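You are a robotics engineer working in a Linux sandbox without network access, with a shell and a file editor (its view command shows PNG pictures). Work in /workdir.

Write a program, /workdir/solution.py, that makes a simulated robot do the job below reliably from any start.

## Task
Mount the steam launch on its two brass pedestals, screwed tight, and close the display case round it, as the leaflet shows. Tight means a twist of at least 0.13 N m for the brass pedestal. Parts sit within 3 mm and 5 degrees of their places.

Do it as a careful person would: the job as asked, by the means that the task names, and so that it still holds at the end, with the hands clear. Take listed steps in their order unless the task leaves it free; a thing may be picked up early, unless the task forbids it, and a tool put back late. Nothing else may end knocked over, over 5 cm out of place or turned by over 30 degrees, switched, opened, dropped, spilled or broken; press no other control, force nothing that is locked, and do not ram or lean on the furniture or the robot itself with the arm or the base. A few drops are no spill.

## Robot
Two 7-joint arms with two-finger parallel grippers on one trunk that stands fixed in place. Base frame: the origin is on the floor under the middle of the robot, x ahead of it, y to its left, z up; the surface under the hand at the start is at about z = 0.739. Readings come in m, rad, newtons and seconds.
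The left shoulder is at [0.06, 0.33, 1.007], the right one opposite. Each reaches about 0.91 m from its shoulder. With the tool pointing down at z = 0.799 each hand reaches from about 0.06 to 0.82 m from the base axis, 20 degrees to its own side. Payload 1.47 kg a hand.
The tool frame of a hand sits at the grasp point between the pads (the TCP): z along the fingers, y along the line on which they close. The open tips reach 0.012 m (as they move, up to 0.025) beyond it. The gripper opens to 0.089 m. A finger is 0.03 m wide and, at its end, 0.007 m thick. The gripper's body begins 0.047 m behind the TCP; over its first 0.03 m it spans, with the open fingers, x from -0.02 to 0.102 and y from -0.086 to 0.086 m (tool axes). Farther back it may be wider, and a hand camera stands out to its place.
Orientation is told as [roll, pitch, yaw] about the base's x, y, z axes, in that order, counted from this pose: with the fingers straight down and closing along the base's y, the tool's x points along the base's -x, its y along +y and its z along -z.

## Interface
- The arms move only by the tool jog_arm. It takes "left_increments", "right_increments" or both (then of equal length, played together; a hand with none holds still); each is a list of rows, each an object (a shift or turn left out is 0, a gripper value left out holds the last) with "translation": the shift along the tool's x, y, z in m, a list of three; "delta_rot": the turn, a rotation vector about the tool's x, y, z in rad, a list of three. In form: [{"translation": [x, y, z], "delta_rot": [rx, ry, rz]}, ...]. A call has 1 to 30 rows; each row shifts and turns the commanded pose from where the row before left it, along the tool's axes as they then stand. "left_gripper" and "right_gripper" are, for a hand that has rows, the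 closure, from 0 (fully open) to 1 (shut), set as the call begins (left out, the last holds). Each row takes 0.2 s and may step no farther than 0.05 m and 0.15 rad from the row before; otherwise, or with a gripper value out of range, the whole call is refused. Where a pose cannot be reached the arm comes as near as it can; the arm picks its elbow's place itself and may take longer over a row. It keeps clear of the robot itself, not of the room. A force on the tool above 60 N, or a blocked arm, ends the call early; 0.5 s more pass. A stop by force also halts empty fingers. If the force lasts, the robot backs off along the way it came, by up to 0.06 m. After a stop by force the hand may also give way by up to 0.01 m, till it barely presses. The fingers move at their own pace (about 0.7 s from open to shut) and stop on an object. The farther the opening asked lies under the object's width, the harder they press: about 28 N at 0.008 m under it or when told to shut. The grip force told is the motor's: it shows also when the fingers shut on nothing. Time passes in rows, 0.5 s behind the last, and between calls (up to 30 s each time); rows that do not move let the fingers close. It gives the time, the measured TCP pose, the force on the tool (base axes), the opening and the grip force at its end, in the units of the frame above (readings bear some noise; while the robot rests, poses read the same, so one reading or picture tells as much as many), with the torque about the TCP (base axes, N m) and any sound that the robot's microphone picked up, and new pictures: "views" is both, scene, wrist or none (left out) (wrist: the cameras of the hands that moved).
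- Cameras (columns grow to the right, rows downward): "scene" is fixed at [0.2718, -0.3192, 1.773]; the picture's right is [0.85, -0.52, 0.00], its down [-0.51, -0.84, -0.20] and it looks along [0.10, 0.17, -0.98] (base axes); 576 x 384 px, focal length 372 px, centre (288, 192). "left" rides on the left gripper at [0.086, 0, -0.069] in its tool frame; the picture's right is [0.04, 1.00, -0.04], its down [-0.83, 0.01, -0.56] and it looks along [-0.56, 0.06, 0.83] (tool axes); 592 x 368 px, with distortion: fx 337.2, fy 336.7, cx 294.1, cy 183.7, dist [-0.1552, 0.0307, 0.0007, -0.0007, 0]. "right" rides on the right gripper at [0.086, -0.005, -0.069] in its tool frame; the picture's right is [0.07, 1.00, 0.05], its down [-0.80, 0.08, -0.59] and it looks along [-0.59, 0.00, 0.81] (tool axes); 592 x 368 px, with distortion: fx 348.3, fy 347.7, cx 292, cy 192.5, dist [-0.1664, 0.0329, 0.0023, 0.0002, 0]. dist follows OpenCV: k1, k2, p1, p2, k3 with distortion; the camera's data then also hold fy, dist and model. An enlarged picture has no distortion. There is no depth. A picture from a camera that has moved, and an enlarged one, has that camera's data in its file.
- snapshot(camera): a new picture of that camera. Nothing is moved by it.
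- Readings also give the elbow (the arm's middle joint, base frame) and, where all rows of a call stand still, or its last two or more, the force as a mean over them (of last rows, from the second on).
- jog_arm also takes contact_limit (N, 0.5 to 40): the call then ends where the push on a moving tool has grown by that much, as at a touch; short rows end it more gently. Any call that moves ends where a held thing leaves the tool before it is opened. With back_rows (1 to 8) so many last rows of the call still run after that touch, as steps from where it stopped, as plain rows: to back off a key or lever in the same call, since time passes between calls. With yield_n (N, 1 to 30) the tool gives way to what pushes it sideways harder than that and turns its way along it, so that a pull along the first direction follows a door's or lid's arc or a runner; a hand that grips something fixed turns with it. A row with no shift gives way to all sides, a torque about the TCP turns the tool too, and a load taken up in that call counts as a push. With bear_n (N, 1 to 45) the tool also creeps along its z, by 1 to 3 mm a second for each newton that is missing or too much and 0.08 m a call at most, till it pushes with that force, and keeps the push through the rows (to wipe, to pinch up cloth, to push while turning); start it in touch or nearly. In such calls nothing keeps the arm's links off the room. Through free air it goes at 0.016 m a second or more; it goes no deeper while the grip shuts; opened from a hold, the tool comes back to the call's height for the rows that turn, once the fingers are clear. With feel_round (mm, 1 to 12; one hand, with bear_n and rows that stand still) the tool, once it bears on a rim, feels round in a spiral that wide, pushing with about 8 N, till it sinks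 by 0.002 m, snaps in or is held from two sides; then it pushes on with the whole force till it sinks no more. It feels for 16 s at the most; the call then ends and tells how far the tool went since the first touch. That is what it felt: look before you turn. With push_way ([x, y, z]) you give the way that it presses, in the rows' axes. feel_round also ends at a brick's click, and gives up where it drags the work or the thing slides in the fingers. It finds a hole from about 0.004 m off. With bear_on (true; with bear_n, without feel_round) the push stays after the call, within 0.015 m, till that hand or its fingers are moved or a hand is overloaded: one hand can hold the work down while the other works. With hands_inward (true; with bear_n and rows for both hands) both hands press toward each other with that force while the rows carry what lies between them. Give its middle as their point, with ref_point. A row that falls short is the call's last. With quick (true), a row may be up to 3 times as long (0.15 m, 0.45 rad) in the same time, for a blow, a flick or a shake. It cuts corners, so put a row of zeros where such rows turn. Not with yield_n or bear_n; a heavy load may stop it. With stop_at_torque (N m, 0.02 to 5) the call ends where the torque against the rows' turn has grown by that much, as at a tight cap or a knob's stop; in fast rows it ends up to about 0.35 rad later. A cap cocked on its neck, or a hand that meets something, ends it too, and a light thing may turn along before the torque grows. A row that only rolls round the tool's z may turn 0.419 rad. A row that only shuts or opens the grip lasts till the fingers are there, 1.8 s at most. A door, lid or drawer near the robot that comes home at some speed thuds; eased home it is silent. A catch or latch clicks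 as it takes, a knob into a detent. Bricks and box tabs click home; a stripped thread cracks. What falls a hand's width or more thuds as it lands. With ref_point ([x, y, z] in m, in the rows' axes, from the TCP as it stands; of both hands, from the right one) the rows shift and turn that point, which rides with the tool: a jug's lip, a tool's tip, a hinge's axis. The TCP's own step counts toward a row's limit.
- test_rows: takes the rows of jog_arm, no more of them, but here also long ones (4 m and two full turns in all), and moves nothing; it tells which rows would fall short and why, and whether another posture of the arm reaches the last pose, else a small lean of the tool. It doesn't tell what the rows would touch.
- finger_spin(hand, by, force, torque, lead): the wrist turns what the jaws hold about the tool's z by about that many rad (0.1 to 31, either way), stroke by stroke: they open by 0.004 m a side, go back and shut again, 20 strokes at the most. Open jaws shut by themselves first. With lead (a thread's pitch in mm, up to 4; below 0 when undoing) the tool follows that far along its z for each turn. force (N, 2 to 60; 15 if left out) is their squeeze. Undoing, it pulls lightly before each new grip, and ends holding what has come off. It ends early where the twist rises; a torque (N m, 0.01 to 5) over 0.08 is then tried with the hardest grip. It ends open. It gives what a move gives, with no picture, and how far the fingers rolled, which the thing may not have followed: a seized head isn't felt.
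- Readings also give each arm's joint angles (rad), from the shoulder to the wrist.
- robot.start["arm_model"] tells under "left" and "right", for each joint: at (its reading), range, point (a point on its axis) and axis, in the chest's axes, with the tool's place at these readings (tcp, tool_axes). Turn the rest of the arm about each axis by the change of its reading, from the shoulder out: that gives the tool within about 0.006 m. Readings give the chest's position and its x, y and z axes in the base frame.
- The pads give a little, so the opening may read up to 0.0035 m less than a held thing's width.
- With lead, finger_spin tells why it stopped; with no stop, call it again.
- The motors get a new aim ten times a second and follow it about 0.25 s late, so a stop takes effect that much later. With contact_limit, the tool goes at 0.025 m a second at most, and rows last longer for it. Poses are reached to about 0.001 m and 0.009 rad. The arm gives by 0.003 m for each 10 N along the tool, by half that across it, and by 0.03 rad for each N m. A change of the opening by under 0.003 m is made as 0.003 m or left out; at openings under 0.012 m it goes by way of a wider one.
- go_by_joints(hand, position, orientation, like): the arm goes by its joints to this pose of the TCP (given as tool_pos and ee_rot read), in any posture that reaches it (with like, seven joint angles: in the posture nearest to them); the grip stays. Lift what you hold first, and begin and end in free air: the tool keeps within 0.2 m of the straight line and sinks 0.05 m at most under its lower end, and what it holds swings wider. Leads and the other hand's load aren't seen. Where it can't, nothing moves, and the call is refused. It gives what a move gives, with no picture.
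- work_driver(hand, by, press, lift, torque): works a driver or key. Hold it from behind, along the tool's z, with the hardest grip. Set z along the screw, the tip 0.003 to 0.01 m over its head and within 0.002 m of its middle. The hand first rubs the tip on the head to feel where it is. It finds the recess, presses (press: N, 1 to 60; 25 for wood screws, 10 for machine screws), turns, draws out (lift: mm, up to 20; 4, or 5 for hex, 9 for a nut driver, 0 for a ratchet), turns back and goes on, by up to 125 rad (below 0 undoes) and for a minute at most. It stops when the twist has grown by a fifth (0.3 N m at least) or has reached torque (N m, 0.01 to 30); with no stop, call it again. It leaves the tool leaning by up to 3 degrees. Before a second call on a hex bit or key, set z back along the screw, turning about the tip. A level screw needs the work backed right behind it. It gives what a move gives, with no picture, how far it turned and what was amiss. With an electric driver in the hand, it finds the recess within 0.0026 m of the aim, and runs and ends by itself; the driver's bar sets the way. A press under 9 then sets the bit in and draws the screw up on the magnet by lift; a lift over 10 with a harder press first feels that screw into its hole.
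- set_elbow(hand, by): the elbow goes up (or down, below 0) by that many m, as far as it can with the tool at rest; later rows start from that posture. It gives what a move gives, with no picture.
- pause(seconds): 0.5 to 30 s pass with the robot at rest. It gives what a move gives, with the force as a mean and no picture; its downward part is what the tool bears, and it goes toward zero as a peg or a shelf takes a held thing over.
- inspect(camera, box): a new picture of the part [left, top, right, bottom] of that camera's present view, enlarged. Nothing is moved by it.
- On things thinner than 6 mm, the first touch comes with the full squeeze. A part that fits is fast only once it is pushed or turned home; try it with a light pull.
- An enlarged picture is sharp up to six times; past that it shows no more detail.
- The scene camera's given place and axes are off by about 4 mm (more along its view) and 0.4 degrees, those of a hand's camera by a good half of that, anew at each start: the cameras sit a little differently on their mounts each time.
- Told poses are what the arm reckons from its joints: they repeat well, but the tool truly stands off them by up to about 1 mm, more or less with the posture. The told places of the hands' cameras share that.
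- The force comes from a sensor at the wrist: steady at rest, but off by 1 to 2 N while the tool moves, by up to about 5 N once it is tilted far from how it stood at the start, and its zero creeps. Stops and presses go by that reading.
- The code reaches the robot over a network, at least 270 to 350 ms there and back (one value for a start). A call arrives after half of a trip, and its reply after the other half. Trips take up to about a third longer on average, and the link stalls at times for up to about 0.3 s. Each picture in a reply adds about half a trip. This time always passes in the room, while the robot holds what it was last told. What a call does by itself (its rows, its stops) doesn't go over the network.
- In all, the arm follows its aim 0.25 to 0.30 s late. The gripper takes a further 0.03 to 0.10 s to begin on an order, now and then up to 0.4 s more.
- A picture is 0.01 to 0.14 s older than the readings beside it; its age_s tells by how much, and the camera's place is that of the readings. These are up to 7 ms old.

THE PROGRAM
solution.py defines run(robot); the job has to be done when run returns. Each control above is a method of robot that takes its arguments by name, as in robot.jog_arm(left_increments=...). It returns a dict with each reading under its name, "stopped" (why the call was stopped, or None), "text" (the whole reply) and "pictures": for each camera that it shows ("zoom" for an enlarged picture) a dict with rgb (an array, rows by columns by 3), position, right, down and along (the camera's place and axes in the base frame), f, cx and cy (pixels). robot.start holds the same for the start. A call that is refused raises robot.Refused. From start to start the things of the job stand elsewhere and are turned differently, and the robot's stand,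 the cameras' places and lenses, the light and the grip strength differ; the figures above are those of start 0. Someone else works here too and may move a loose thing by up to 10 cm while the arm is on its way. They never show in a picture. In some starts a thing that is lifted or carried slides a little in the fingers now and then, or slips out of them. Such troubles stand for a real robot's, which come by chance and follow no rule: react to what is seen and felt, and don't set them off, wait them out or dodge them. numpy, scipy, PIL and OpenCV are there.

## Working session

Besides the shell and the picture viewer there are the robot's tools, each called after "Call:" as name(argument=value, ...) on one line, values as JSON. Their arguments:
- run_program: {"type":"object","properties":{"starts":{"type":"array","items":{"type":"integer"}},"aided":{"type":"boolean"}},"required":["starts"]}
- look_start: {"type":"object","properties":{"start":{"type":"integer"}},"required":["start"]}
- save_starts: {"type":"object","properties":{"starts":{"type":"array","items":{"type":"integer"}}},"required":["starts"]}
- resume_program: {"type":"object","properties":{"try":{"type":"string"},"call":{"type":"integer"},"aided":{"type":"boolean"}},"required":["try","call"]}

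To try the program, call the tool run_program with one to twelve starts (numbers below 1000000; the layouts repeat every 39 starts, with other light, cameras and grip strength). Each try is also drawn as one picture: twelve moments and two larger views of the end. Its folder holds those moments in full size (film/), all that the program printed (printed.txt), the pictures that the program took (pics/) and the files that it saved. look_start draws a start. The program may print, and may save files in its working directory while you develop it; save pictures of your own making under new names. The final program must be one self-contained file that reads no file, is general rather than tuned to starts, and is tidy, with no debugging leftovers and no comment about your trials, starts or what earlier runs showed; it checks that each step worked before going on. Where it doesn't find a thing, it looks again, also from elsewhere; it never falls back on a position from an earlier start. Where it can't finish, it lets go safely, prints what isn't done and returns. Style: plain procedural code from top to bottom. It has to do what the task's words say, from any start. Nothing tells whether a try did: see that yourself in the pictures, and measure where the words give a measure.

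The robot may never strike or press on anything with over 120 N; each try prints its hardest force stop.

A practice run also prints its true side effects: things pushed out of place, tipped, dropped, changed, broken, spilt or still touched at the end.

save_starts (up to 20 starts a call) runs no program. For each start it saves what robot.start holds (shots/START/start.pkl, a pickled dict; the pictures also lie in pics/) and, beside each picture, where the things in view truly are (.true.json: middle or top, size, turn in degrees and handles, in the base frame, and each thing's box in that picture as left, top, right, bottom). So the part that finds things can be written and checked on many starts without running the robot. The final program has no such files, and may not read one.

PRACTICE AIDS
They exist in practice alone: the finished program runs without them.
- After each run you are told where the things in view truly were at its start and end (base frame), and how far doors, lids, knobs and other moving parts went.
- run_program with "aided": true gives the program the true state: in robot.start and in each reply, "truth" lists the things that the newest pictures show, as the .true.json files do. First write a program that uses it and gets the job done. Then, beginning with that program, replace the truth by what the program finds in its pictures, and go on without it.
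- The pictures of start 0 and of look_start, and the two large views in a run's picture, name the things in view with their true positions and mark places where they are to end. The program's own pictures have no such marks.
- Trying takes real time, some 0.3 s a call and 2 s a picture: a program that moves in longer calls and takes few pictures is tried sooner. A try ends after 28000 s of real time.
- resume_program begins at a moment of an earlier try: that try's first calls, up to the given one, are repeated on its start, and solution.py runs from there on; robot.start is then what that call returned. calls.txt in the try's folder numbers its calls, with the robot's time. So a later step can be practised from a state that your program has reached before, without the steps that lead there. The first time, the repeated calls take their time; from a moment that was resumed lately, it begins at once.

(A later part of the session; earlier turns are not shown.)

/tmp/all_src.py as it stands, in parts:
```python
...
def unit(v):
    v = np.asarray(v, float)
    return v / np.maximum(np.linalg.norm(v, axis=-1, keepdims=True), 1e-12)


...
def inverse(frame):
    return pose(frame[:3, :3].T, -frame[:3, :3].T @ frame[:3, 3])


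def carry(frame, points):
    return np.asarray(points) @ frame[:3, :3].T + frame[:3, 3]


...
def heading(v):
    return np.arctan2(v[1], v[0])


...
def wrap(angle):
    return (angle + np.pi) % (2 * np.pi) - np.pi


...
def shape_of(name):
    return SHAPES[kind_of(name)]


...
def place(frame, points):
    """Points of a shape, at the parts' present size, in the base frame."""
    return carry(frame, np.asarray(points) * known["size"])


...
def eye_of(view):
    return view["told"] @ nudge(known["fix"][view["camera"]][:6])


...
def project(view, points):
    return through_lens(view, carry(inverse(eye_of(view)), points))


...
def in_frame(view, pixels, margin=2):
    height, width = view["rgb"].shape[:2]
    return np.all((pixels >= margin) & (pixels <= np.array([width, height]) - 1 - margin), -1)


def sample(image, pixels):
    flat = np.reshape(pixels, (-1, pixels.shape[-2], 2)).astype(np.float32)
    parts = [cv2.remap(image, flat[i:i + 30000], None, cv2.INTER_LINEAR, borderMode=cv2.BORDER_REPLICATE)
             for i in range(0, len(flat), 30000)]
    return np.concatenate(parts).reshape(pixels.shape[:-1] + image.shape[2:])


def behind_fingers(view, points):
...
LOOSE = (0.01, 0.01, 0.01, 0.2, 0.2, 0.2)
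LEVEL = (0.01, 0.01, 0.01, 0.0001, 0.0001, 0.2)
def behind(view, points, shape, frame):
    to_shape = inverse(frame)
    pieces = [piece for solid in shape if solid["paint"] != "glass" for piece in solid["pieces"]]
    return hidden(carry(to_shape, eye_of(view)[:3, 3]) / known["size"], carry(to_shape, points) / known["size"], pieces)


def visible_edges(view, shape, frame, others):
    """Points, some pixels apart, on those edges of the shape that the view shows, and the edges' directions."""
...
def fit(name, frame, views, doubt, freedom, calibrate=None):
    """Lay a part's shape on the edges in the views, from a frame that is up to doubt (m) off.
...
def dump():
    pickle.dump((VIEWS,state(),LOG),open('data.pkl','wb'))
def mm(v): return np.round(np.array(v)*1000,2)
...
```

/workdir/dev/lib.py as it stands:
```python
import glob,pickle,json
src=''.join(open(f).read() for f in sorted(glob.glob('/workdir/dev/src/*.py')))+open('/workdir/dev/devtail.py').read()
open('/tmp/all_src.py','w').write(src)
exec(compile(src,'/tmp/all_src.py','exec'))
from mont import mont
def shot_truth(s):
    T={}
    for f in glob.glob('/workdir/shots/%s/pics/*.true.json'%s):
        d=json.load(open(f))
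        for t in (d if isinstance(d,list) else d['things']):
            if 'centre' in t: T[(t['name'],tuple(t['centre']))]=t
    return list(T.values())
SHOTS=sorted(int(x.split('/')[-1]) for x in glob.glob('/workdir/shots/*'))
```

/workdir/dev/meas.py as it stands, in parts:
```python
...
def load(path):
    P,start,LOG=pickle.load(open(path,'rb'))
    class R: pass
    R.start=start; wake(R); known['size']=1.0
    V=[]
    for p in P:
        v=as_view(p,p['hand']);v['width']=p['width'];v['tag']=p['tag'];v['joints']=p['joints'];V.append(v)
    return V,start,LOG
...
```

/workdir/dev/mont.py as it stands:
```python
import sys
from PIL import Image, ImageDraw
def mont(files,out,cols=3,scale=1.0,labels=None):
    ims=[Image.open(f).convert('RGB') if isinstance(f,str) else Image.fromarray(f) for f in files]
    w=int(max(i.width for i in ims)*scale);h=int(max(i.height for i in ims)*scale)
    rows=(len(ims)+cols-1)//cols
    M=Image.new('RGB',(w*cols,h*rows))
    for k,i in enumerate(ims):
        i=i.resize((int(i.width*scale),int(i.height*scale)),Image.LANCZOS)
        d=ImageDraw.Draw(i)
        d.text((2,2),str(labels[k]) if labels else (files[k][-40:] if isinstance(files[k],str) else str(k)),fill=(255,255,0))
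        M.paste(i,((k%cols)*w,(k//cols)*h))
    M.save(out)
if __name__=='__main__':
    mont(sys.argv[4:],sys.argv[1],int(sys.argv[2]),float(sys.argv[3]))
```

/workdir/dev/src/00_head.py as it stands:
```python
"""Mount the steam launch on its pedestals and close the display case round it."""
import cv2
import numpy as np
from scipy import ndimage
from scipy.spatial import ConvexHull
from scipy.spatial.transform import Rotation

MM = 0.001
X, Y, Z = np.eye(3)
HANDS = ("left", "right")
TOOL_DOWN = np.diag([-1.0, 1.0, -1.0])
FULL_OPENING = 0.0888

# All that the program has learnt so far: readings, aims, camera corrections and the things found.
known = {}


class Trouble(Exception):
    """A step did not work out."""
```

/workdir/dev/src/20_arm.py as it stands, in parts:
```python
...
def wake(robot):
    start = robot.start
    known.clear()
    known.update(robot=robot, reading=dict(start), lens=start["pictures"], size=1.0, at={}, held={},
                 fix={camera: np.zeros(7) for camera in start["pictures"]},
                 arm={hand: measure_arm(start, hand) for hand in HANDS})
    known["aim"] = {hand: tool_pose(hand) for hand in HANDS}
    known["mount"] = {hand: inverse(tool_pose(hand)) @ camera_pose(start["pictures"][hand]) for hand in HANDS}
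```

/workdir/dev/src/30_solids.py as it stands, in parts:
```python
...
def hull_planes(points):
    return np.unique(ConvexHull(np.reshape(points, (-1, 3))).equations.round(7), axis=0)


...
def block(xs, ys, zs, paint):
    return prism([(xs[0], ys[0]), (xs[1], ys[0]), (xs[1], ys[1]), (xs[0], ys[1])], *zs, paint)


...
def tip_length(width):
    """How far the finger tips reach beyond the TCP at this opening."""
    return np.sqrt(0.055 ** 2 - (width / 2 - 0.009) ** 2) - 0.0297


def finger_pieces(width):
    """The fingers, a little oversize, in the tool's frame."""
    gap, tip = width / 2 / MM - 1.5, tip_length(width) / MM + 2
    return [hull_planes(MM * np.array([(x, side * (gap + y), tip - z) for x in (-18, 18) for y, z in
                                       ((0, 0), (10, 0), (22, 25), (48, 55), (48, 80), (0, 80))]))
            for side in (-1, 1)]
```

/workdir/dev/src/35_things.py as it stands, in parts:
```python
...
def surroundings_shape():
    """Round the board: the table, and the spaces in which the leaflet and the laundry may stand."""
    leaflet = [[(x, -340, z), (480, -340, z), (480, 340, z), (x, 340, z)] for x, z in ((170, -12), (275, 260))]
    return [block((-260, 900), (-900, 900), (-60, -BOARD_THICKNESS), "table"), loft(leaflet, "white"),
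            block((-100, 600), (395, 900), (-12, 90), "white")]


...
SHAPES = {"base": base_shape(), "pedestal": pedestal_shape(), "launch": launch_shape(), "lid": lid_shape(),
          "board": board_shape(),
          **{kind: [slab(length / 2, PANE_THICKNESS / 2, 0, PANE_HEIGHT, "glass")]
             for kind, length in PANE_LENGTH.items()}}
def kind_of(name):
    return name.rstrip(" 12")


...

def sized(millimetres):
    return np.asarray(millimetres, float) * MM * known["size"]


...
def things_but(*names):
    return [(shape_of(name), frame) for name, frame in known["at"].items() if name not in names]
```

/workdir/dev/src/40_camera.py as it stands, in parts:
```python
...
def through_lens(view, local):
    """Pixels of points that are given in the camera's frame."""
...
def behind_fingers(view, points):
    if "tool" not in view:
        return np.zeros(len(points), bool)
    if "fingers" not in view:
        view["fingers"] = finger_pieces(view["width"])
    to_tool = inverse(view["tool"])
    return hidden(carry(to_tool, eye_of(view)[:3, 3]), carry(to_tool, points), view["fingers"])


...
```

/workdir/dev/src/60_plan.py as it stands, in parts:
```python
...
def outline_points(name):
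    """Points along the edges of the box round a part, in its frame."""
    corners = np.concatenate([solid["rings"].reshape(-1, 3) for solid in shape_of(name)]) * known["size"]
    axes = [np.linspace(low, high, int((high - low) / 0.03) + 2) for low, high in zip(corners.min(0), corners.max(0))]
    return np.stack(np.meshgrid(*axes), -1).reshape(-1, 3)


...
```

View /tmp/m.png

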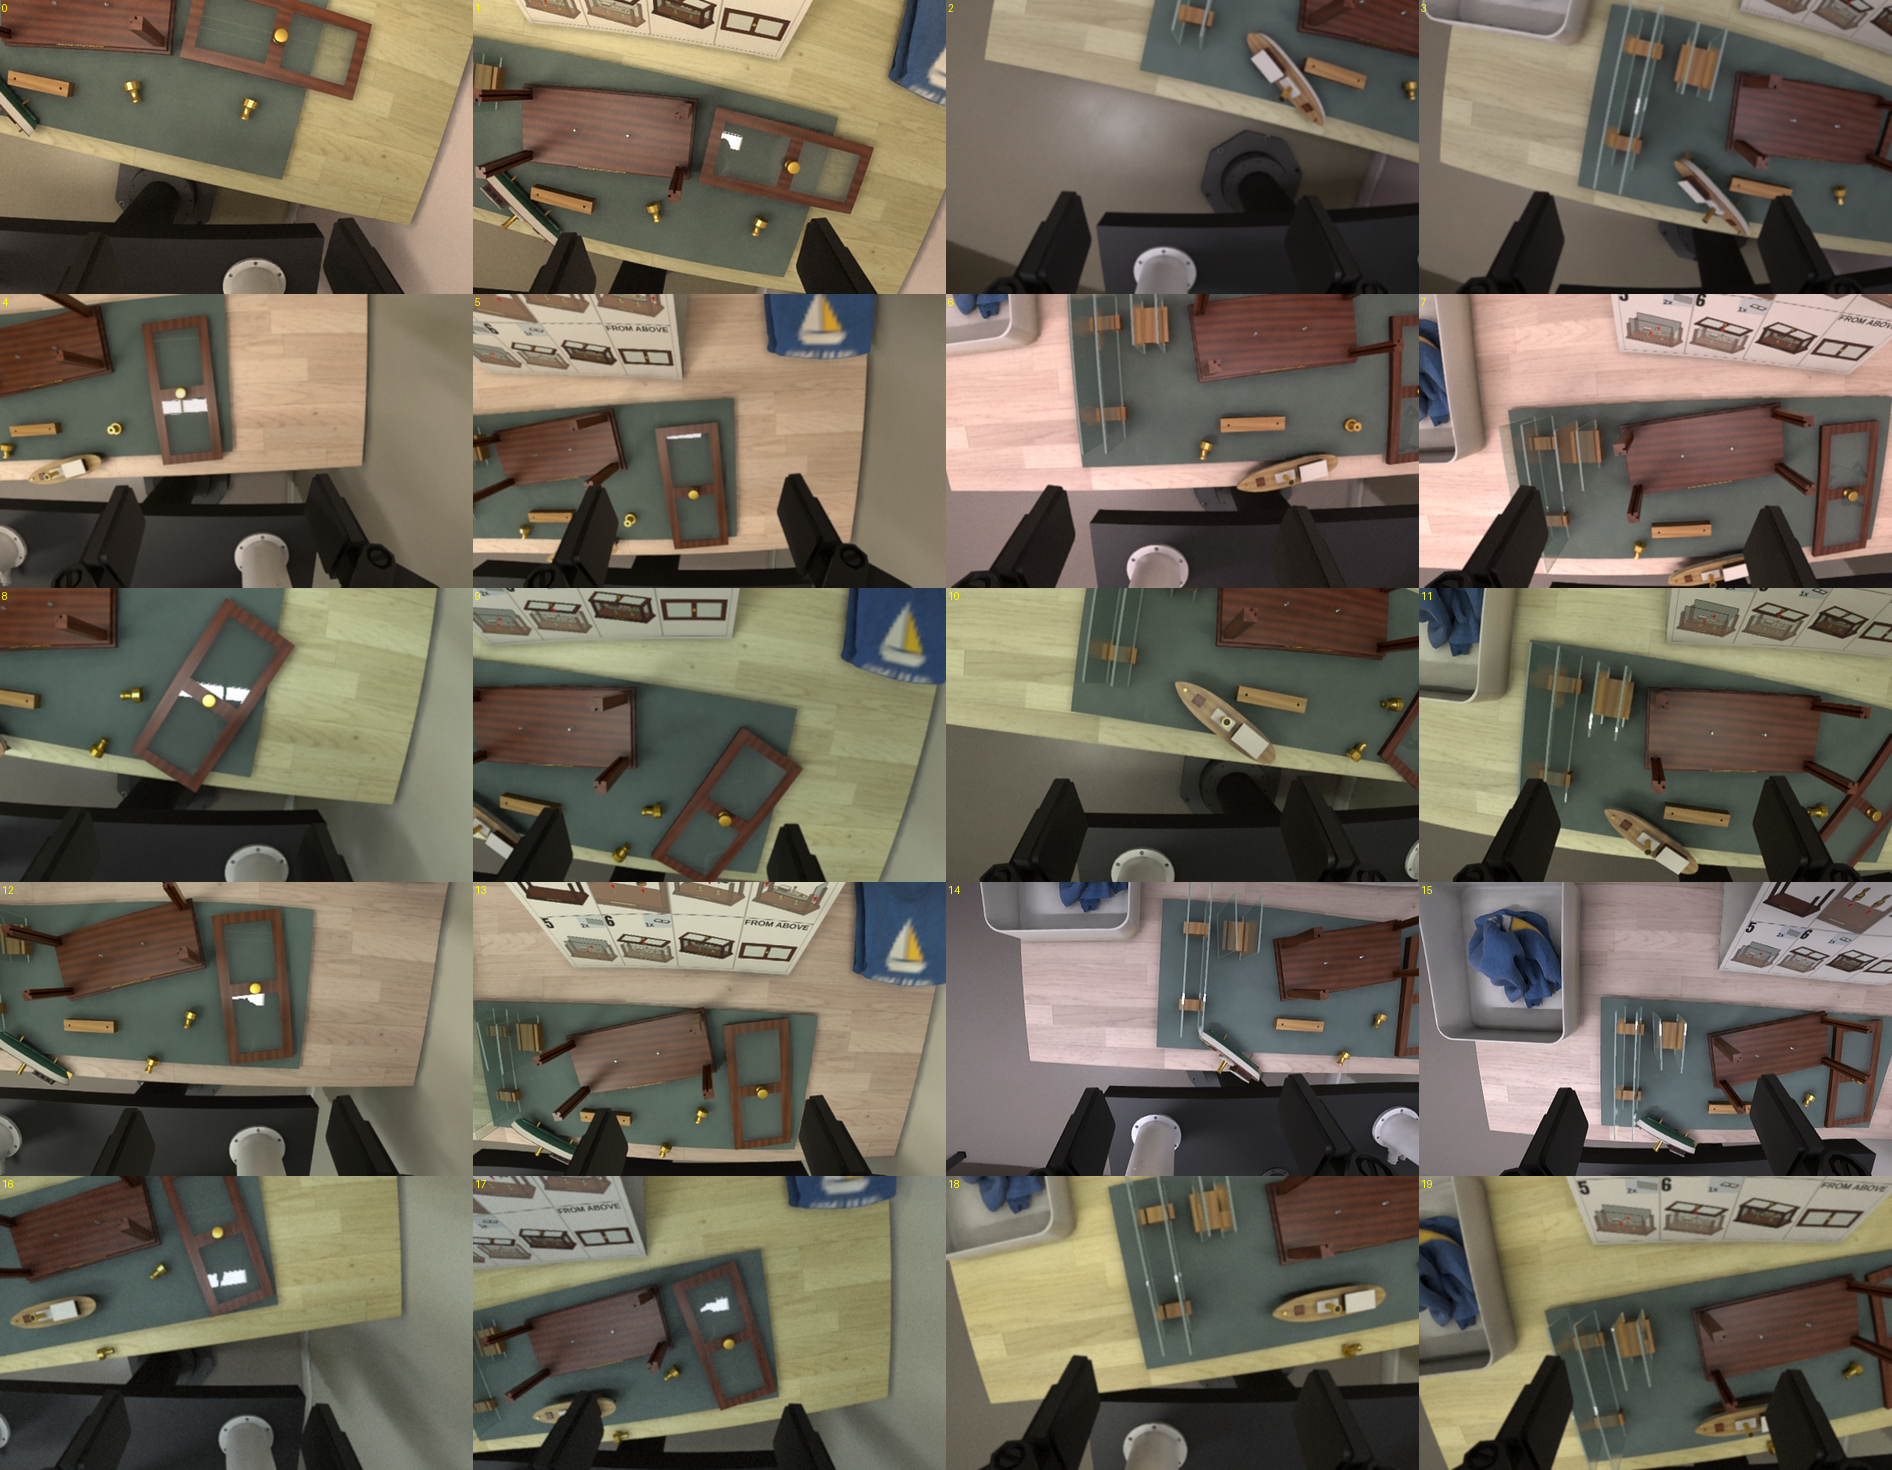

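```bash
cd /workdir/dev; cat > src/45_colour.py <<'EOF'
# ---------------------------------------------------------------- finding things by their colours

def skin_of(shape, count=900):
    """Points spread evenly over the shape's outside, with their normals and paints."""
    corners, paints = [], []
    for solid in shape:
        rings, ahead = solid["rings"], np.roll(solid["rings"], -1, 1)
        middles = rings.mean(1, keepdims=True) + 0 * rings
        for paint, facets in ((solid["paint"], (rings[:-1], ahead[:-1], ahead[1:])),
                              (solid["paint"], (rings[:-1], ahead[1:], rings[1:])),
                              (solid["paint"], (middles[0], ahead[0], rings[0])),
                              (solid.get("top", solid["paint"]), (middles[-1], rings[-1], ahead[-1]))):
            corners.append(np.stack(facets, -2).reshape(-1, 3, 3))
            paints += [paint] * len(corners[-1])
    corners = np.concatenate(corners)
    areas = np.cross(corners[:, 1] - corners[:, 0], corners[:, 2] - corners[:, 0])
    sizes = np.linalg.norm(areas, axis=1)
    which = CHANCE.choice(len(sizes), count, p=sizes / sizes.sum())
    points = np.einsum("nc,nck->nk", CHANCE.dirichlet((1, 1, 1), count), corners[which])
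    normals = unit(areas[which])
    bare = np.all([((points + 0.03 * MM * normals) @ piece[:, :3].T + piece[:, 3]).max(1) > 0
                   for solid in shape for piece in solid["pieces"]], 0)
    return points[bare], normals[bare], np.array(paints)[which][bare]


def tints(rgb):
    """Redness, yellowness and brightness of colours, as logarithms."""
    red, green, blue = np.moveaxis(np.log(rgb.astype(np.float32) + 6), -1, 0)
    return np.stack([red - green, green - blue, (red + green) / 2], -1)


EOF
sed -i 's/^FULL_OPENING = 0.0888/FULL_OPENING = 0.0888\nCHANCE = np.random.default_rng(1)/' src/00_head.py
python3 - <<'EOF'
from lib import *
import collections
D=collections.defaultdict(list);refs=[]
def collect(v,at,cam):
    T=tints(cv2.GaussianBlur(v['rgb'],(0,0),.7));out=collections.defaultdict(list)
    for n,F in at.items():
        if 'pane' in n or F[2,2]<.99: continue
        P,N,C=skin_of(shape_of(n),6000 if n=='board' else 900);W=place(F,P);eye=eye_of(v)[:3,3]
        ok=(np.sum(N@F[:3,:3].T*unit(eye-W),1)>np.random.rand(len(W)))&in_frame(v,project(v,W))&~behind_fingers(v,W)
        for m,G in at.items(): ok&=~behind(v,W,shape_of(m),G)
        if not ok.any(): continue
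        t=sample(T,project(v,W[ok]))
        for c in set(C[ok]): out[c].append(t[C[ok]==c])
    out={c:np.concatenate(x) for c,x in out.items()}
    if len(out.get('felt',[]))<8: return
    ref=np.median(out['felt'],0);refs.append(ref)
    W=place(at['board'],np.c_[np.random.uniform(-.2,-.17,100),np.random.uniform(-.5,.5,100),np.full(100,-.0115)]);ok=in_frame(v,project(v,W))&~behind_fingers(v,W)
    if ok.any(): out['table']=sample(T,project(v,W[ok]))
    for c,x in out.items(): D[c].append(x-ref)
    return ref
for s in(1,2,3,7,9,15,17,19,22):
    V,S,L=pickle.load(open(f'/workdir/runs/016_start{s}/data.pkl','rb'));known.update(S)
    for n in('launch','lid','pedestal 1','pedestal 2'):
        if known['at'][n][2,2]>.99: known['at'][n]=fit(n,known['at'][n],[v for v in V if v['tag']==n],.005,LOOSE)[0]
    r=[(v['camera'],collect(v,known['at'],0)) for v in V if v['tag'] not in('leaflet','scene')]
    print(s,[(np.mean(x,0).round(2),np.std(x,0).round(2)) for h in HANDS for x in [[b for a,b in r if a==h and b is not None]]])
for c,x in D.items():
    x=np.concatenate(x);print(c,len(x),np.percentile(x,[16,50,84],0).T.round(2).tolist())
pickle.dump(dict(D),open('/tmp/cols.pkl','wb'))
im=np.full((600,1200,3),255,np.uint8);col=dict(felt=(0,150,0),mahogany=(200,0,0),brass=(230,190,0),oak=(150,80,0),table=(255,150,200),white=(0,0,255),deck=(0,200,200),green=(0,0,0),cabin=(120,0,160))
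for c in col:
    x=np.concatenate(D[c]);x=x[np.random.permutation(len(x))[:1500]]
    for u,v,l in x:
        cv2.circle(im,(int(200+u*300),int(450-v*300)),1,col[c],-1);cv2.circle(im,(int(900+l*200),int(450-v*300)),1,col[c],-1)
cv2.imwrite('/tmp/m.png',im[...,::-1])
EOF
```

```text
1 [(array([-0.11,  0.06,  4.41], dtype=float32), array([0.03, 0.06, 0.06], dtype=float32)), (array([-0.08,  0.19,  4.54], dtype=float32), array([0.02, 0.01, 0.1 ], dtype=float32))]
2 [(array([-0.06,  0.09,  4.57], dtype=float32), array([0.04, 0.04, 0.07], dtype=float32)), (array([-0.1 ,  0.14,  4.52], dtype=float32), array([0.02, 0.01, 0.05], dtype=float32))]
3 [(array([-0.08,  0.04,  4.6 ], dtype=float32), array([0.02, 0.01, 0.07], dtype=float32)), (array([-0.08,  0.08,  4.55], dtype=float32), array([0.05, 0.01, 0.11], dtype=float32))]
7 [(array([-0.13,  0.14,  4.39], dtype=float32), array([0.01, 0.01, 0.06], dtype=float32)), (array([-0.17,  0.12,  4.32], dtype=float32), array([0.  , 0.02, 0.14], dtype=float32))]
9 [(array([-0.09,  0.18,  4.41], dtype=float32), array([0.01, 0.02, 0.09], dtype=float32)), (array([-0.13,  0.13,  4.37], dtype=float32), array([0.01, 0.01, 0.1 ], dtype=float32))]
15 [(array([-0.12, -0.01,  4.52], dtype=float32), array([0.  , 0.01, 0.1 ], dtype=float32)), (array([-0.1 ,  0.05,  4.5 ], dtype=float32), array([0.02, 0.03, 0.07], dtype=float32))]
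17 [(array([-0.1 ,  0.18,  4.47], dtype=float32), array([0.  , 0.04, 0.06], dtype=float32)), (array([-0.08,  0.12,  4.43], dtype=float32), array([0.01, 0.01, 0.06], dtype=float32))]
19 [(array([-0.11,  0.09,  4.43], dtype=float32), array([0.01, 0.01, 0.07], dtype=float32)), (array([-0.13,  0.05,  4.39], dtype=float32), array([0.02, 0.01, 0.1 ], dtype=float32))]
22 [(array([-0.07,  0.17,  4.57], dtype=float32), array([0.04, 0.02, 0.1 ], dtype=float32)), (array([-0.04,  0.14,  4.32], dtype=float32), array([0.02, 0.03, 0.11], dtype=float32))]
mahogany 10758 [[0.34, 0.5, 0.61], [0.02, 0.11, 0.23], [-0.39, -0.18, 0.05]]
brass 1503 [[0.1, 0.29, 0.41], [0.12, 0.59, 0.86], [-0.11, 0.23, 0.64]]
window 4648 [[0.01, 0.03, 0.13], [-0.02, -0.0, 0.02], [-0.19, -0.07, 0.04]]
oak 4741 [[0.18, 0.32, 0.38], [0.15, 0.29, 0.39], [-0.24, 0.19, 0.42]]
felt 72034 [[-0.01, 0.0, 0.02], [-0.01, 0.0, 0.02], [-0.15, 0.0, 0.1]]
table 4308 [[0.16, 0.22, 0.26], [0.03, 0.11, 0.19], [0.45, 0.66, 0.8]]
steel 9 [[0.25, 0.39, 0.54], [-0.02, 0.05, 0.09], [-0.4, -0.1, 0.12]]
cabin 147 [[0.19, 0.33, 0.46], [0.05, 0.28, 0.46], [-0.88, -0.45, 0.33]]
deck 2479 [[0.24, 0.28, 0.31], [0.16, 0.23, 0.31], [0.1, 0.38, 0.52]]
white 1294 [[0.13, 0.14, 0.22], [-0.02, 0.0, 0.13], [0.16, 0.65, 0.82]]
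green 3 [[0.06, 0.15, 0.19], [0.04, 0.04, 0.15], [-0.57, -0.21, 0.16]]
```

View /tmp/m.png

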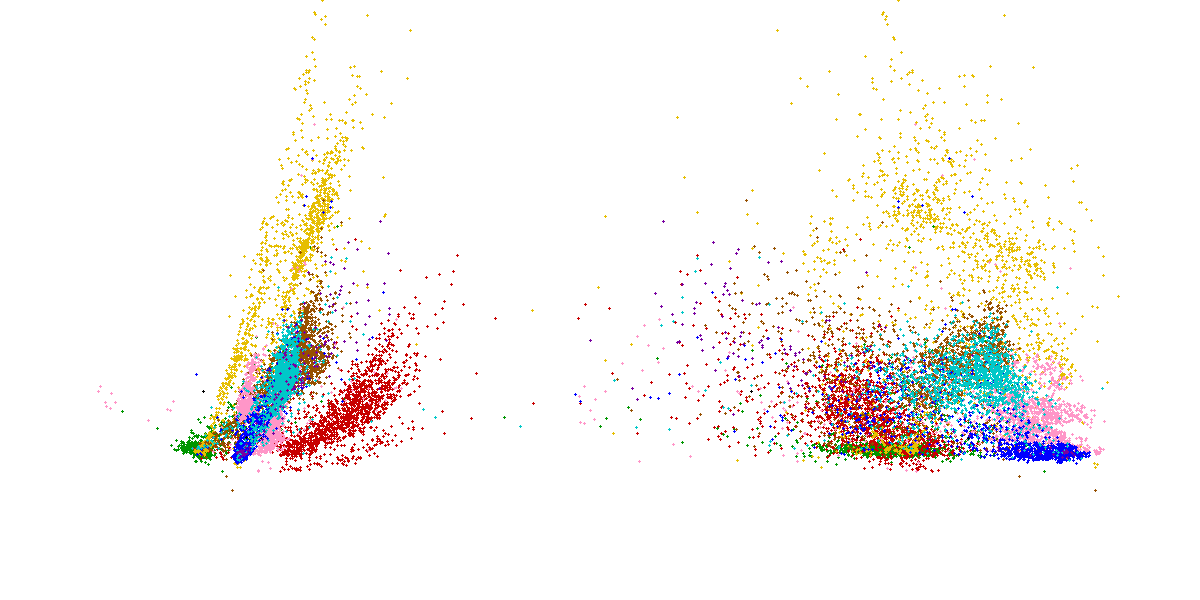

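```bash
cd /workdir/dev; python3 - <<'EOF'
from lib import *
ims=[]
for s in(1,3,15,19,17):
    V,S,L=pickle.load(open(f'/workdir/runs/016_start{s}/data.pkl','rb'))
    ims+=[v['rgb'][::-1,::-1] for v in V if v['tag']=='launch']+[v['rgb'][::-1,::-1] for v in V if v['tag']=='pedestal 1'][:1]+[v['rgb'][::-1,::-1] for v in V if v['tag']=='panes'][:1]
mont(ims,'/tmp/m2.png',4,.7)
EOF
```

```text
(no output)
```

View /tmp/m2.png

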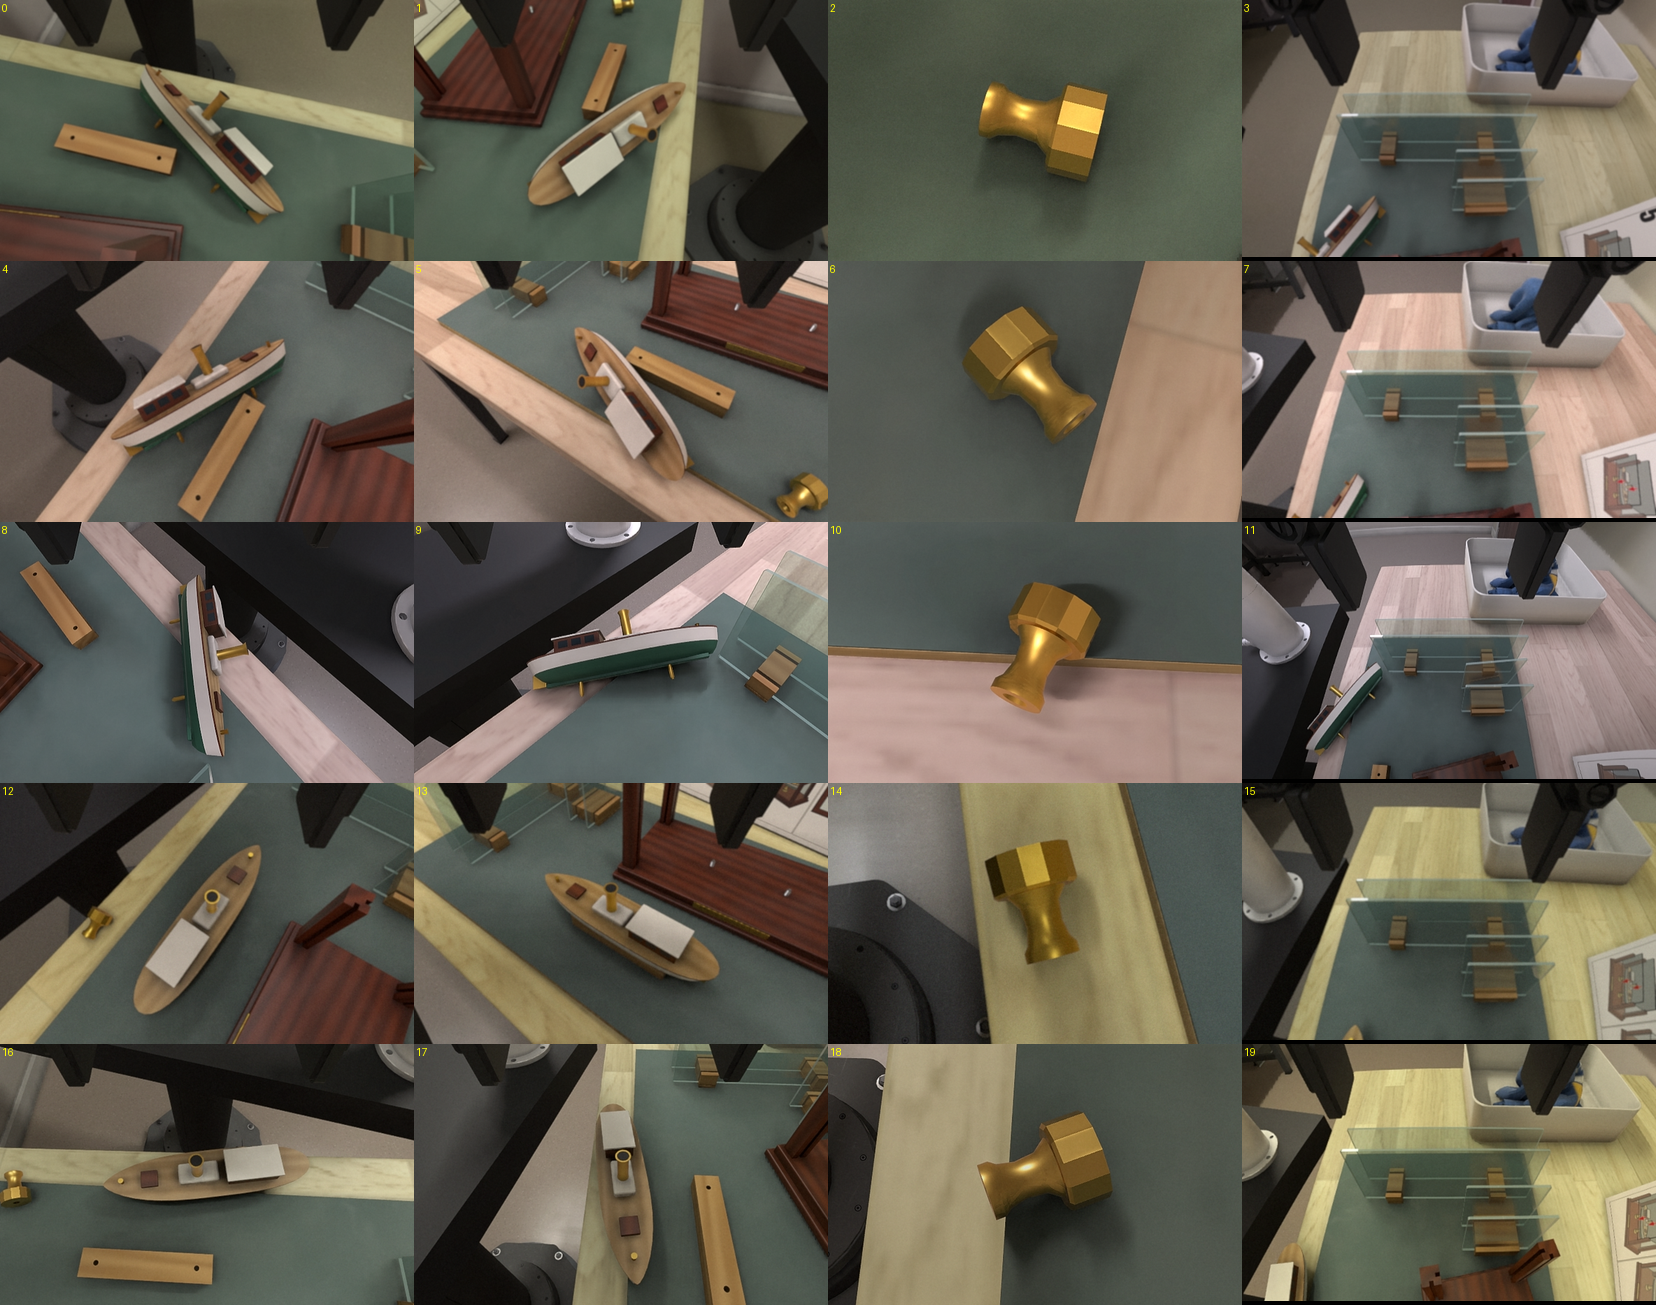

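```bash
cd /workdir/dev; python3 - <<'EOF'
p='src/45_colour.py';s=open(p).read()
s=s[:s.index('def tints')]
s=s.replace('''def skin_of''','''# Mean and spread of each paint's redness, yellowness and brightness, counted from the board's felt.
PAINTS = {"felt": ((0, 0, 0), (0.025, 0.025, 0.18)), "mahogany": ((0.46, 0.12, -0.2), (0.13, 0.12, 0.3)),
          "brass": ((0.08, 0.78, 0.25), (0.08, 0.22, 0.4)), "oak": ((0.24, 0.32, 0.2), (0.05, 0.1, 0.3)),
          "deck": ((0.21, 0.24, 0.38), (0.035, 0.08, 0.2)), "white": ((0.14, 0, 0.55), (0.03, 0.04, 0.3)),
          "green": ((-0.22, 0.06, -0.5), (0.13, 0.08, 0.3)), "cabin": ((0.3, 0.1, -0.65), (0.15, 0.15, 0.3)),
          "glass": ((0.02, -0.01, 0.42), (0.035, 0.035, 0.15))}


def skin_of''')
s=s.replace('''    sizes = np.linalg.norm(areas, axis=1)
''','''    sizes = np.linalg.norm(areas * (1, paints[0] != "glass", 1), axis=1)
''')
s+='''SKINS = {kind: skin_of(shape) for kind, shape in SHAPES.items()}


def tints(view):
    """Redness, yellowness and brightness of each pixel, counted from the felt's."""
    red, green, blue = np.moveaxis(np.log(cv2.GaussianBlur(view["rgb"].astype(np.float32), (0, 0), 0.7) + 6), -1, 0)
    tint = np.stack([red - green - 0.3 * (green - blue), green - blue, (red + green) / 2], -1)
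    some = tint[::3, ::3].reshape(-1, 3)
    felt = known["felt"].get(view["camera"], (-0.15, 0.11, 4.45))
    for scale in (2, 2, 1.5, 1, 1, 1):
        near = some[np.all(np.abs(some - felt) < scale * np.array([0.035, 0.07, 0.2]), 1)]
        if len(near) > 0.04 * len(some):
            felt = np.median(near, 0)
    known["felt"].setdefault(view["camera"], felt)
    return tint - np.float32(felt)


def paint_density(tint, paint):
    mean, spread = np.float32(PAINTS[paint])
    return np.exp(-0.5 * np.sum(((tint - mean) / spread) ** 2, -1)) / (15.75 * spread.prod())


def picture_density(tint):
    """How common each pixel's colour is in its picture."""
    cell = np.array([0.025, 0.03, 0.12])
    index = np.ravel_multi_index(np.moveaxis((tint / cell + (24, 12, 20)).astype(int), -1, 0), (64, 64, 32), "clip")
    counts = np.bincount(index.ravel(), minlength=64 * 64 * 32).reshape(64, 64, 32)
    return ndimage.gaussian_filter(counts / index.size / cell.prod(), 1.0).ravel()[index]


def cover(view, points):
    """The pixels within the outline of the points."""
    mask = np.zeros(view["rgb"].shape[:2], np.uint8)
    pixels = project(view, points)
    pixels = pixels[np.abs(pixels).max(1) < 5000]
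    if len(pixels):
        cv2.fillConvexPoly(mask, cv2.convexHull(pixels.round().astype(np.int32)), 1)
    return cv2.dilate(mask, np.ones((7, 7), np.uint8)) > 0


def evidence(view, name):
    """For each paint of the thing, a map of how much the pixels speak for it, the other things allowed for."""
    tint = tints(view)
    usual = picture_density(tint) * (0.25 if name == "board" else 1)
    for shape, frame in things_but(name):
        for solid in shape:
            if solid["paint"] in PAINTS and solid["paint"] != "felt":
                lines = place(frame, np.linspace(solid["edges"][:, 0], solid["edges"][:, 1], 4, axis=1))
                for points in lines if solid["paint"] == "glass" else [lines.reshape(-1, 3)]:
                    covered = cover(view, points)
                    usual[covered] += 2 * paint_density(tint[covered], solid["paint"])
    shown = np.pad(np.ones(np.subtract(usual.shape, 2), bool), 1)
    for finger in finger_corners(view["width"]) if "tool" in view else ():
        shown &= ~cover(view, carry(view["tool"], finger))
    odds = {paint: paint_density(tint, paint) / usual for paint in set(SKINS[kind_of(name)][2]) & set(PAINTS)}
    return {paint: np.float32(shown * np.log((0.25 + ratio) / (1 + ratio / 15))) for paint, ratio in odds.items()}


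def colour_scores(name, frames, views, maps, count=900):
    """How well the pictures' colours agree with the thing standing in each of the frames."""
    points, normals, paints = (part[:count] for part in SKINS[kind_of(name)])
    total = np.zeros(len(frames))
    for view, paint_maps in zip(views, maps):
        seen = np.float32(inverse(eye_of(view)) @ frames)
        axes = seen[:, :3, :3].transpose(0, 2, 1)
        for paint, paint_map in paint_maps.items():
            if np.any(paints == paint):
                local = np.float32(points[paints == paint] * known["size"]) @ axes + seen[:, None, :3, 3]
                facing = -np.sum(np.float32(normals[paints == paint]) @ axes * local, 2) / np.linalg.norm(local, axis=2)
                weights = 0.5 if paint == "glass" else np.maximum(facing, 0)
                total += np.sum(weights * sample(paint_map, through_lens(view, local)), 1)
    return total / len(points) / len(views)


def resting_frames(name, values):
    """Frames for rows of x, y, height of the lowest point, heading and roll about the thing's own x."""
    corners = corners_of(name)
    middle = np.array([0, 0, (corners[:, 2].max() + corners[:, 2].min()) / 2])
    outline = cv2.convexHull(np.float32(corners - middle)[:, 1:].copy())[:, 0]
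    frames = np.tile(np.eye(4), (len(values), 1, 1))
    frames[:, :3, :3] = Rotation.from_euler("ZX", values[:, 3:]).as_matrix()
    frames[:, :3, 3] = values[:, :3] - frames[:, :3, :3] @ middle
    frames[:, 2, 3] -= (frames[:, 2, 1:3] @ outline.T).min(1)
    return frames


def hunt(name, views, ground, low, high, tries=30000):
    """The frame that fits the colours best, and its score. low and high bound resting_frames' values on ground."""
    maps = [evidence(view, name) for view in views]
    length = np.ptp(corners_of(name), axis=0).max()
    stride = np.array([0.1 * length, 0.1 * length, 0.008, 0.2, 0.3]) + (0.002, 0.002, 0, 0.008 / length, 0)
    values = CHANCE.uniform(low, high, (tries, 1, 5))
    for count, kept, brood in ((60, 1500, 1), (200, 240, 12), (200, 100, 25), (200, 50, 40), (300, 24, 50),
                               (300, 12, 60), (500, 6, 70), (500, 4, 80), (500, 2, 100), (900, 1, 100), (900, 1, 1)):
        frames = ground @ resting_frames(name, values.reshape(-1, 5))
        scores = colour_scores(name, frames, views, maps, count).reshape(values.shape[:2])
        best = values[np.arange(len(values)), scores.argmax(1)][np.argsort(-scores.max(1))[:kept]]
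        steps = CHANCE.normal(size=(len(best), brood, 5)) * stride * np.linspace(0, 1, brood)[:, None]
        values, stride = np.clip(best[:, None] + steps, low, high), 0.8 * stride
    return ground @ resting_frames(name, best)[0], scores.max()


'''
open(p,'w').write(s)
p='src/30_solids.py';s=open(p).read()
s=s[:s.index('def finger_pieces')]+'''def finger_corners(width):
    """The corners of each finger, a little oversize, in the tool's frame."""
    gap, tip = width / 2 / MM - 1.5, tip_length(width) / MM + 2
    return MM * np.array([[(x, side * (gap + y), tip - z) for x in (-18, 18) for y, z in
                           ((0, 0), (10, 0), (22, 25), (48, 55), (48, 80), (0, 80))] for side in (-1, 1)])


'''
open(p,'w').write(s)
p='src/40_camera.py';s=open(p).read()
s=s.replace('finger_pieces(view["width"])','[hull_planes(finger) for finger in finger_corners(view["width"])]')
open(p,'w').write(s)
p='src/35_things.py';s=open(p).read()
s=s.replace('''def sized(''','''def corners_of(name):
    return np.concatenate([solid["rings"].reshape(-1, 3) for solid in shape_of(name)]) * known["size"]


def sized(''')
s=s.replace('''            block((-100, 600), (395, 900), (-12, 90), "white")]''','''            block((-100, 600), (395, 900), (-12, 90), "white"), block((-1000, 900), (-900, -645), (-60, 1200), "wall")]''')
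s=s.replace("the table, and the spaces in which the leaflet and the laundry may stand","the table, the spaces in which the leaflet and the laundry may stand, and the wall")
open(p,'w').write(s)
p='src/60_plan.py';s=open(p).read()
s=s.replace('''np.concatenate([solid["rings"].reshape(-1, 3) for solid in shape_of(name)]) * known["size"]''','corners_of(name)')
open(p,'w').write(s)
p='src/20_arm.py';s=open(p).read()
s=s.replace('at={}, held={},','at={}, held={}, felt={},')
open(p,'w').write(s)
EOF
cat >> lib.py <<'EOF'
def load(run):
    V,S,L=pickle.load(open(glob.glob(f'/workdir/runs/{run}/data.pkl')[0],'rb'));known.clear();known.update(felt={});known.update(S);return V,L
def draw(v,at,col=(255,0,255)):
    im=v['rgb'].copy()
    for n,F in at.items():
        P=visible_edges(v,shape_of(n),F,[])[0]
        if len(P):
            for p in project(v,place(F,P)): im[int(round(p[1])),int(round(p[0]))]=col; im[int(round(p[1])),int(round(p[0]))+1]=col
    return im
def heat(m): return np.clip(np.stack([m*90+0,m*90,-m*90],-1),0,255).astype(np.uint8)
def mid(n,F):
    c=corners_of(n);return carry(F,(c.min(0)+c.max(0))/2)
EOF
cat > t1.py <<'EOF'
from lib import *
ims=[]
for s in(1,2,3,7,9,15,17,19,22):
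    V,L=load(f'016_start{s}');T=known['at'];known['at']={};known['size']=1.01
    W=[v for v in V if v['tag']=='survey'];t=time.time()
    Bd,sc=hunt('board',W,np.eye(4),(.35,-.25,.739,-.4,0),(.65,.3,.739,.4,0),4000)
    Bd,su=fit('board',Bd,W,.012,LEVEL);known['at']['board']=Bd
    o='%d board %.2f %.2f %s'%(s,sc,su,mm(Bd[:3,3]-T['board'][:3,3]).round())
    for n,r in(('base',0),('lid',0),('launch',1.7),('pedestal 1',1.85),('pedestal 2',1.85)):
        F,sc=hunt(n,W,Bd,(-.22,-.45,-.013 if r else 0,-3.5,-r),(.2,.4,.01 if r else 0,3.5,r),30000 if r else 8000);known['at'][n]=F
        m=min([k for k in T if kind_of(k)==kind_of(n)],key=lambda k:np.linalg.norm(mid(n,F)-mid(n,T[k])))
        o+=' | %s %.2f %dmm %d° %d°'%(n[:3],sc,1000*np.linalg.norm(mid(n,F)-mid(n,T[m])),np.degrees(wrap(heading(F[:3,0])-heading(T[m][:3,0]))),np.degrees(np.arccos(F[2,2]-1e-9)-np.arccos(T[m][2,2]-1e-9)))
    print(o,round(time.time()-t))
    if s in(1,15,19):
        v=[v for v in V if v['tag']=='panes'][1]
        ims+=[draw(W[3],known['at']),heat(evidence(W[3],'long pane 1')['glass']),v['rgb'],heat(evidence(v,'long pane 1')['glass'])]
mont(ims,'/tmp/m.png',4,.8)
EOF
python3 t1.py
```

```text
1 board 0.29 0.86 [-0. -0. -0.] | bas 0.07 1mm 1° 0° | lid 0.08 1mm 0° 0° | lau 0.26 4mm 0° -1° | ped 0.47 1mm 161° -32° | ped 0.24 2mm 151° -55° 10
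2 board -0.07 0.61 [ -0.  -6. -14.] | bas 0.02 13mm 0° 0° | lid 0.07 13mm -178° 0° | lau -0.01 403mm -104° 1° | ped 0.36 4mm 37° 4° | ped 0.28 10mm 24° -52° 10
3 board 0.30 0.49 [-3.  7.  6.] | bas 0.06 6mm 1° 0° | lid 0.10 8mm 179° 0° | lau 0.14 0mm 0° 0° | ped 0.51 3mm -178° -5° | ped 0.48 1mm 178° -1° 10
7 board 0.28 0.58 [ 4. -4.  7.] | bas 0.08 8mm -1° 0° | lid 0.09 7mm 0° 0° | lau 0.21 3mm 0° 1° | ped 0.41 3mm -2° 0° | ped 0.40 2mm -179° 0° 9
9 board 0.33 0.64 [2. 3. 4.] | bas 0.10 5mm -2° 0° | lid 0.07 6mm 0° 0° | lau 0.26 3mm 0° 10° | ped 0.54 4mm 0° -4° | ped 0.43 0mm 167° -23° 9
15 board 0.31 0.69 [-2. -0. -6.] | bas 0.10 4mm 0° 0° | lid 0.06 5mm 179° 0° | lau 0.23 5mm 3° 0° | ped 0.38 1mm 177° 1° | ped 0.32 1mm 163° -54° 9
17 board 0.29 0.58 [ 2. -1. 25.] | bas 0.03 26mm -179° 0° | lid 0.03 24mm -178° 0° | lau 0.13 14mm 5° 43° | ped 0.33 15mm 28° -89° | ped 0.23 16mm -76° -88° 9
19 board 0.25 0.66 [ 1. -4. -7.] | bas 0.14 9mm 1° 0° | lid 0.09 8mm 1° 0° | lau 0.12 11mm 0° 0° | ped 0.42 3mm -169° -14° | ped 0.36 4mm 174° -7° 9
22 board 0.33 0.81 [ 0. -6. -6.] | bas 0.11 6mm 0° 0° | lid 0.08 7mm -179° 0° | lau 0.20 3mm -1° 12° | ped 0.51 4mm 173° 10° | ped 0.44 4mm 177° -14° 9
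```

View /tmp/m.png

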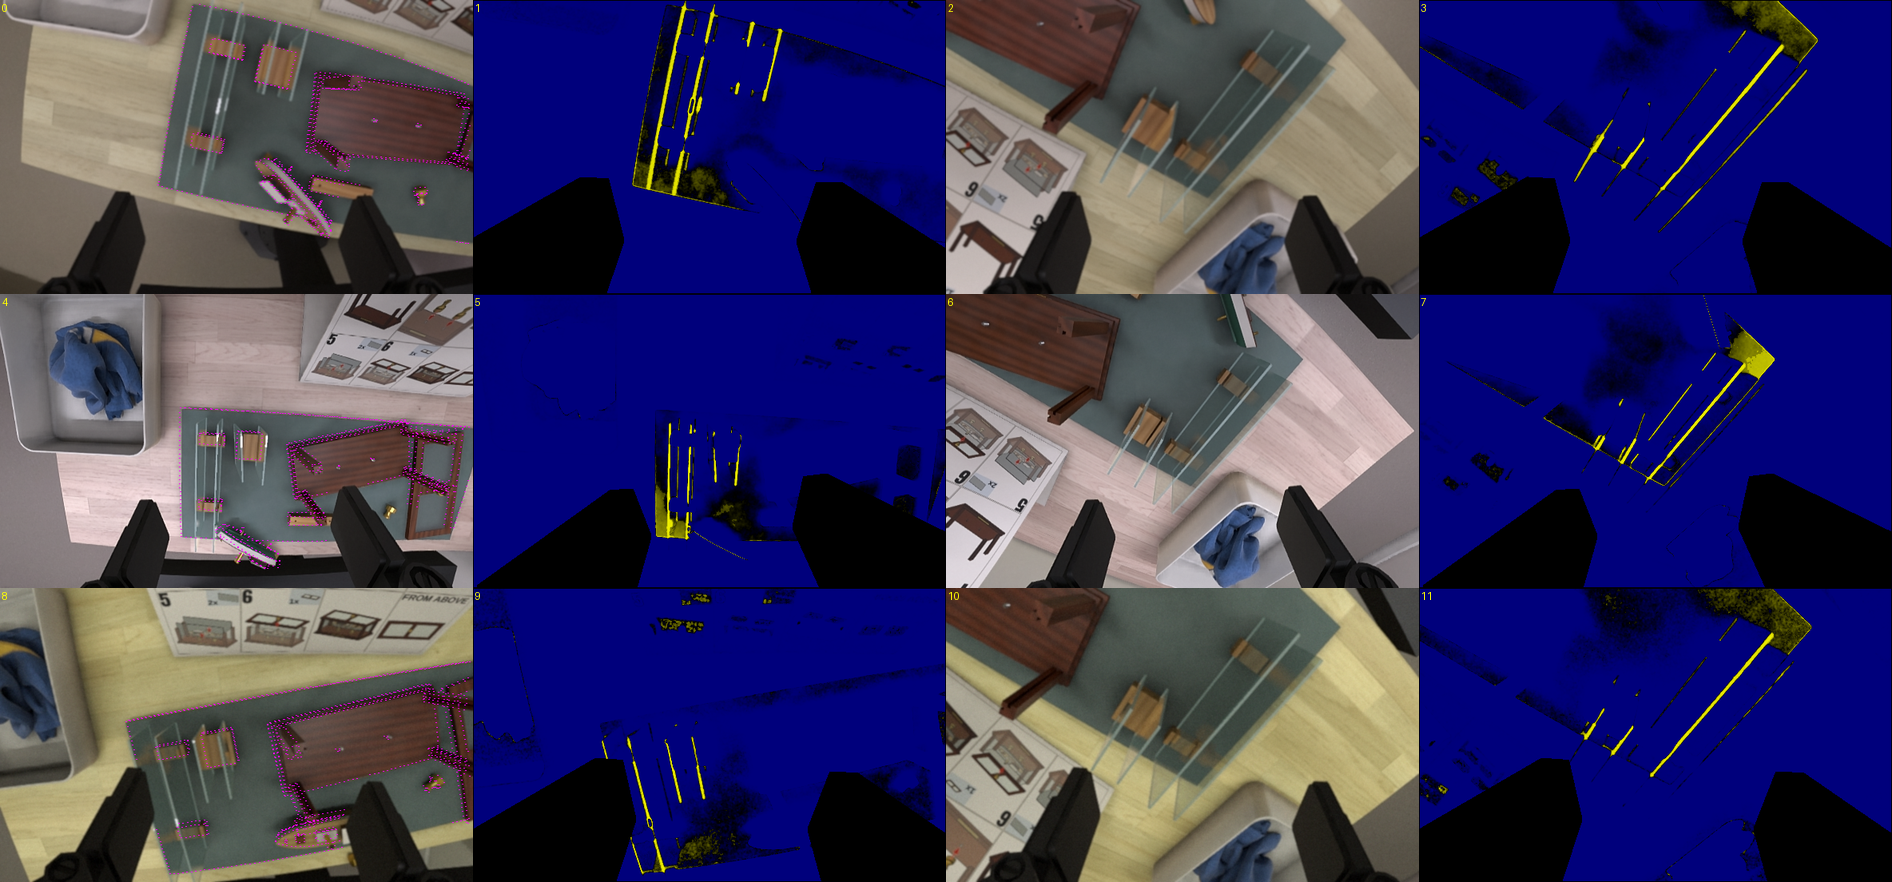

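```bash
cd /workdir/dev; cat > t2.py <<'EOF'
from lib import *
print([(round(t['size'][0]/.739,3),round(u['size'][0]/.288,3)) for s in SHOTS[:14] for T in [shot_truth(s)] for t in T if 'board' in t['name'] for u in T if 'base' in u['name']])
def ridge(v):
    t=tints(v);k=cv2.getStructuringElement(cv2.MORPH_ELLIPSE,(11,11))
    warm=t[...,0]+.8*t[...,1]
    a=cv2.morphologyEx(t[...,2],cv2.MORPH_TOPHAT,k)/.2*np.clip((.2-warm)/.1,0,1)
    b=cv2.morphologyEx(warm,cv2.MORPH_BLACKHAT,k)/.08*np.clip((t[...,2]-.05)/.15,0,1)
    return np.clip(np.maximum(a,b),0,1)*2.5-.7
ims=[]
for s in(1,2,15,17):
    V,L=load(f'016_start{s}')
    for v in [v for v in V if v['tag']=='panes'][:2]: ims+=[v['rgb'],heat(ridge(v))]
    if s==2: print([(tints(v)[0,0]*0+known['felt'][v['camera']]) for v in V if v['tag']=='survey'])
V,L=load('016_start2');known['at']={}
ims+=[heat(evidence(v,'board')['felt']) for v in V if v['tag']=='survey'];print(known['felt'])
mont(ims,'/tmp/m.png',4,.75)
EOF
python3 t2.py
```

```text
[(1.0, 1.0), (1.011, 1.01), (0.986, 0.986), (1.043, 1.042), (1.047, 1.049), (1.024, 1.024), (1.032, 1.035), (0.977, 0.976), (1.03, 1.031), (0.997, 0.997), (1.049, 1.049), (1.028, 1.028), (1.022, 1.021), (0.992, 0.993)]
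[array([-0.1127,  0.1267,  4.565 ], dtype=float32), array([-0.1127,  0.1267,  4.565 ], dtype=float32), array([-0.15,  0.11,  4.45]), array([-0.15,  0.11,  4.45])]
{'right': array([-0.1127,  0.1267,  4.565 ], dtype=float32), 'left': (-0.15, 0.11, 4.45)}
```

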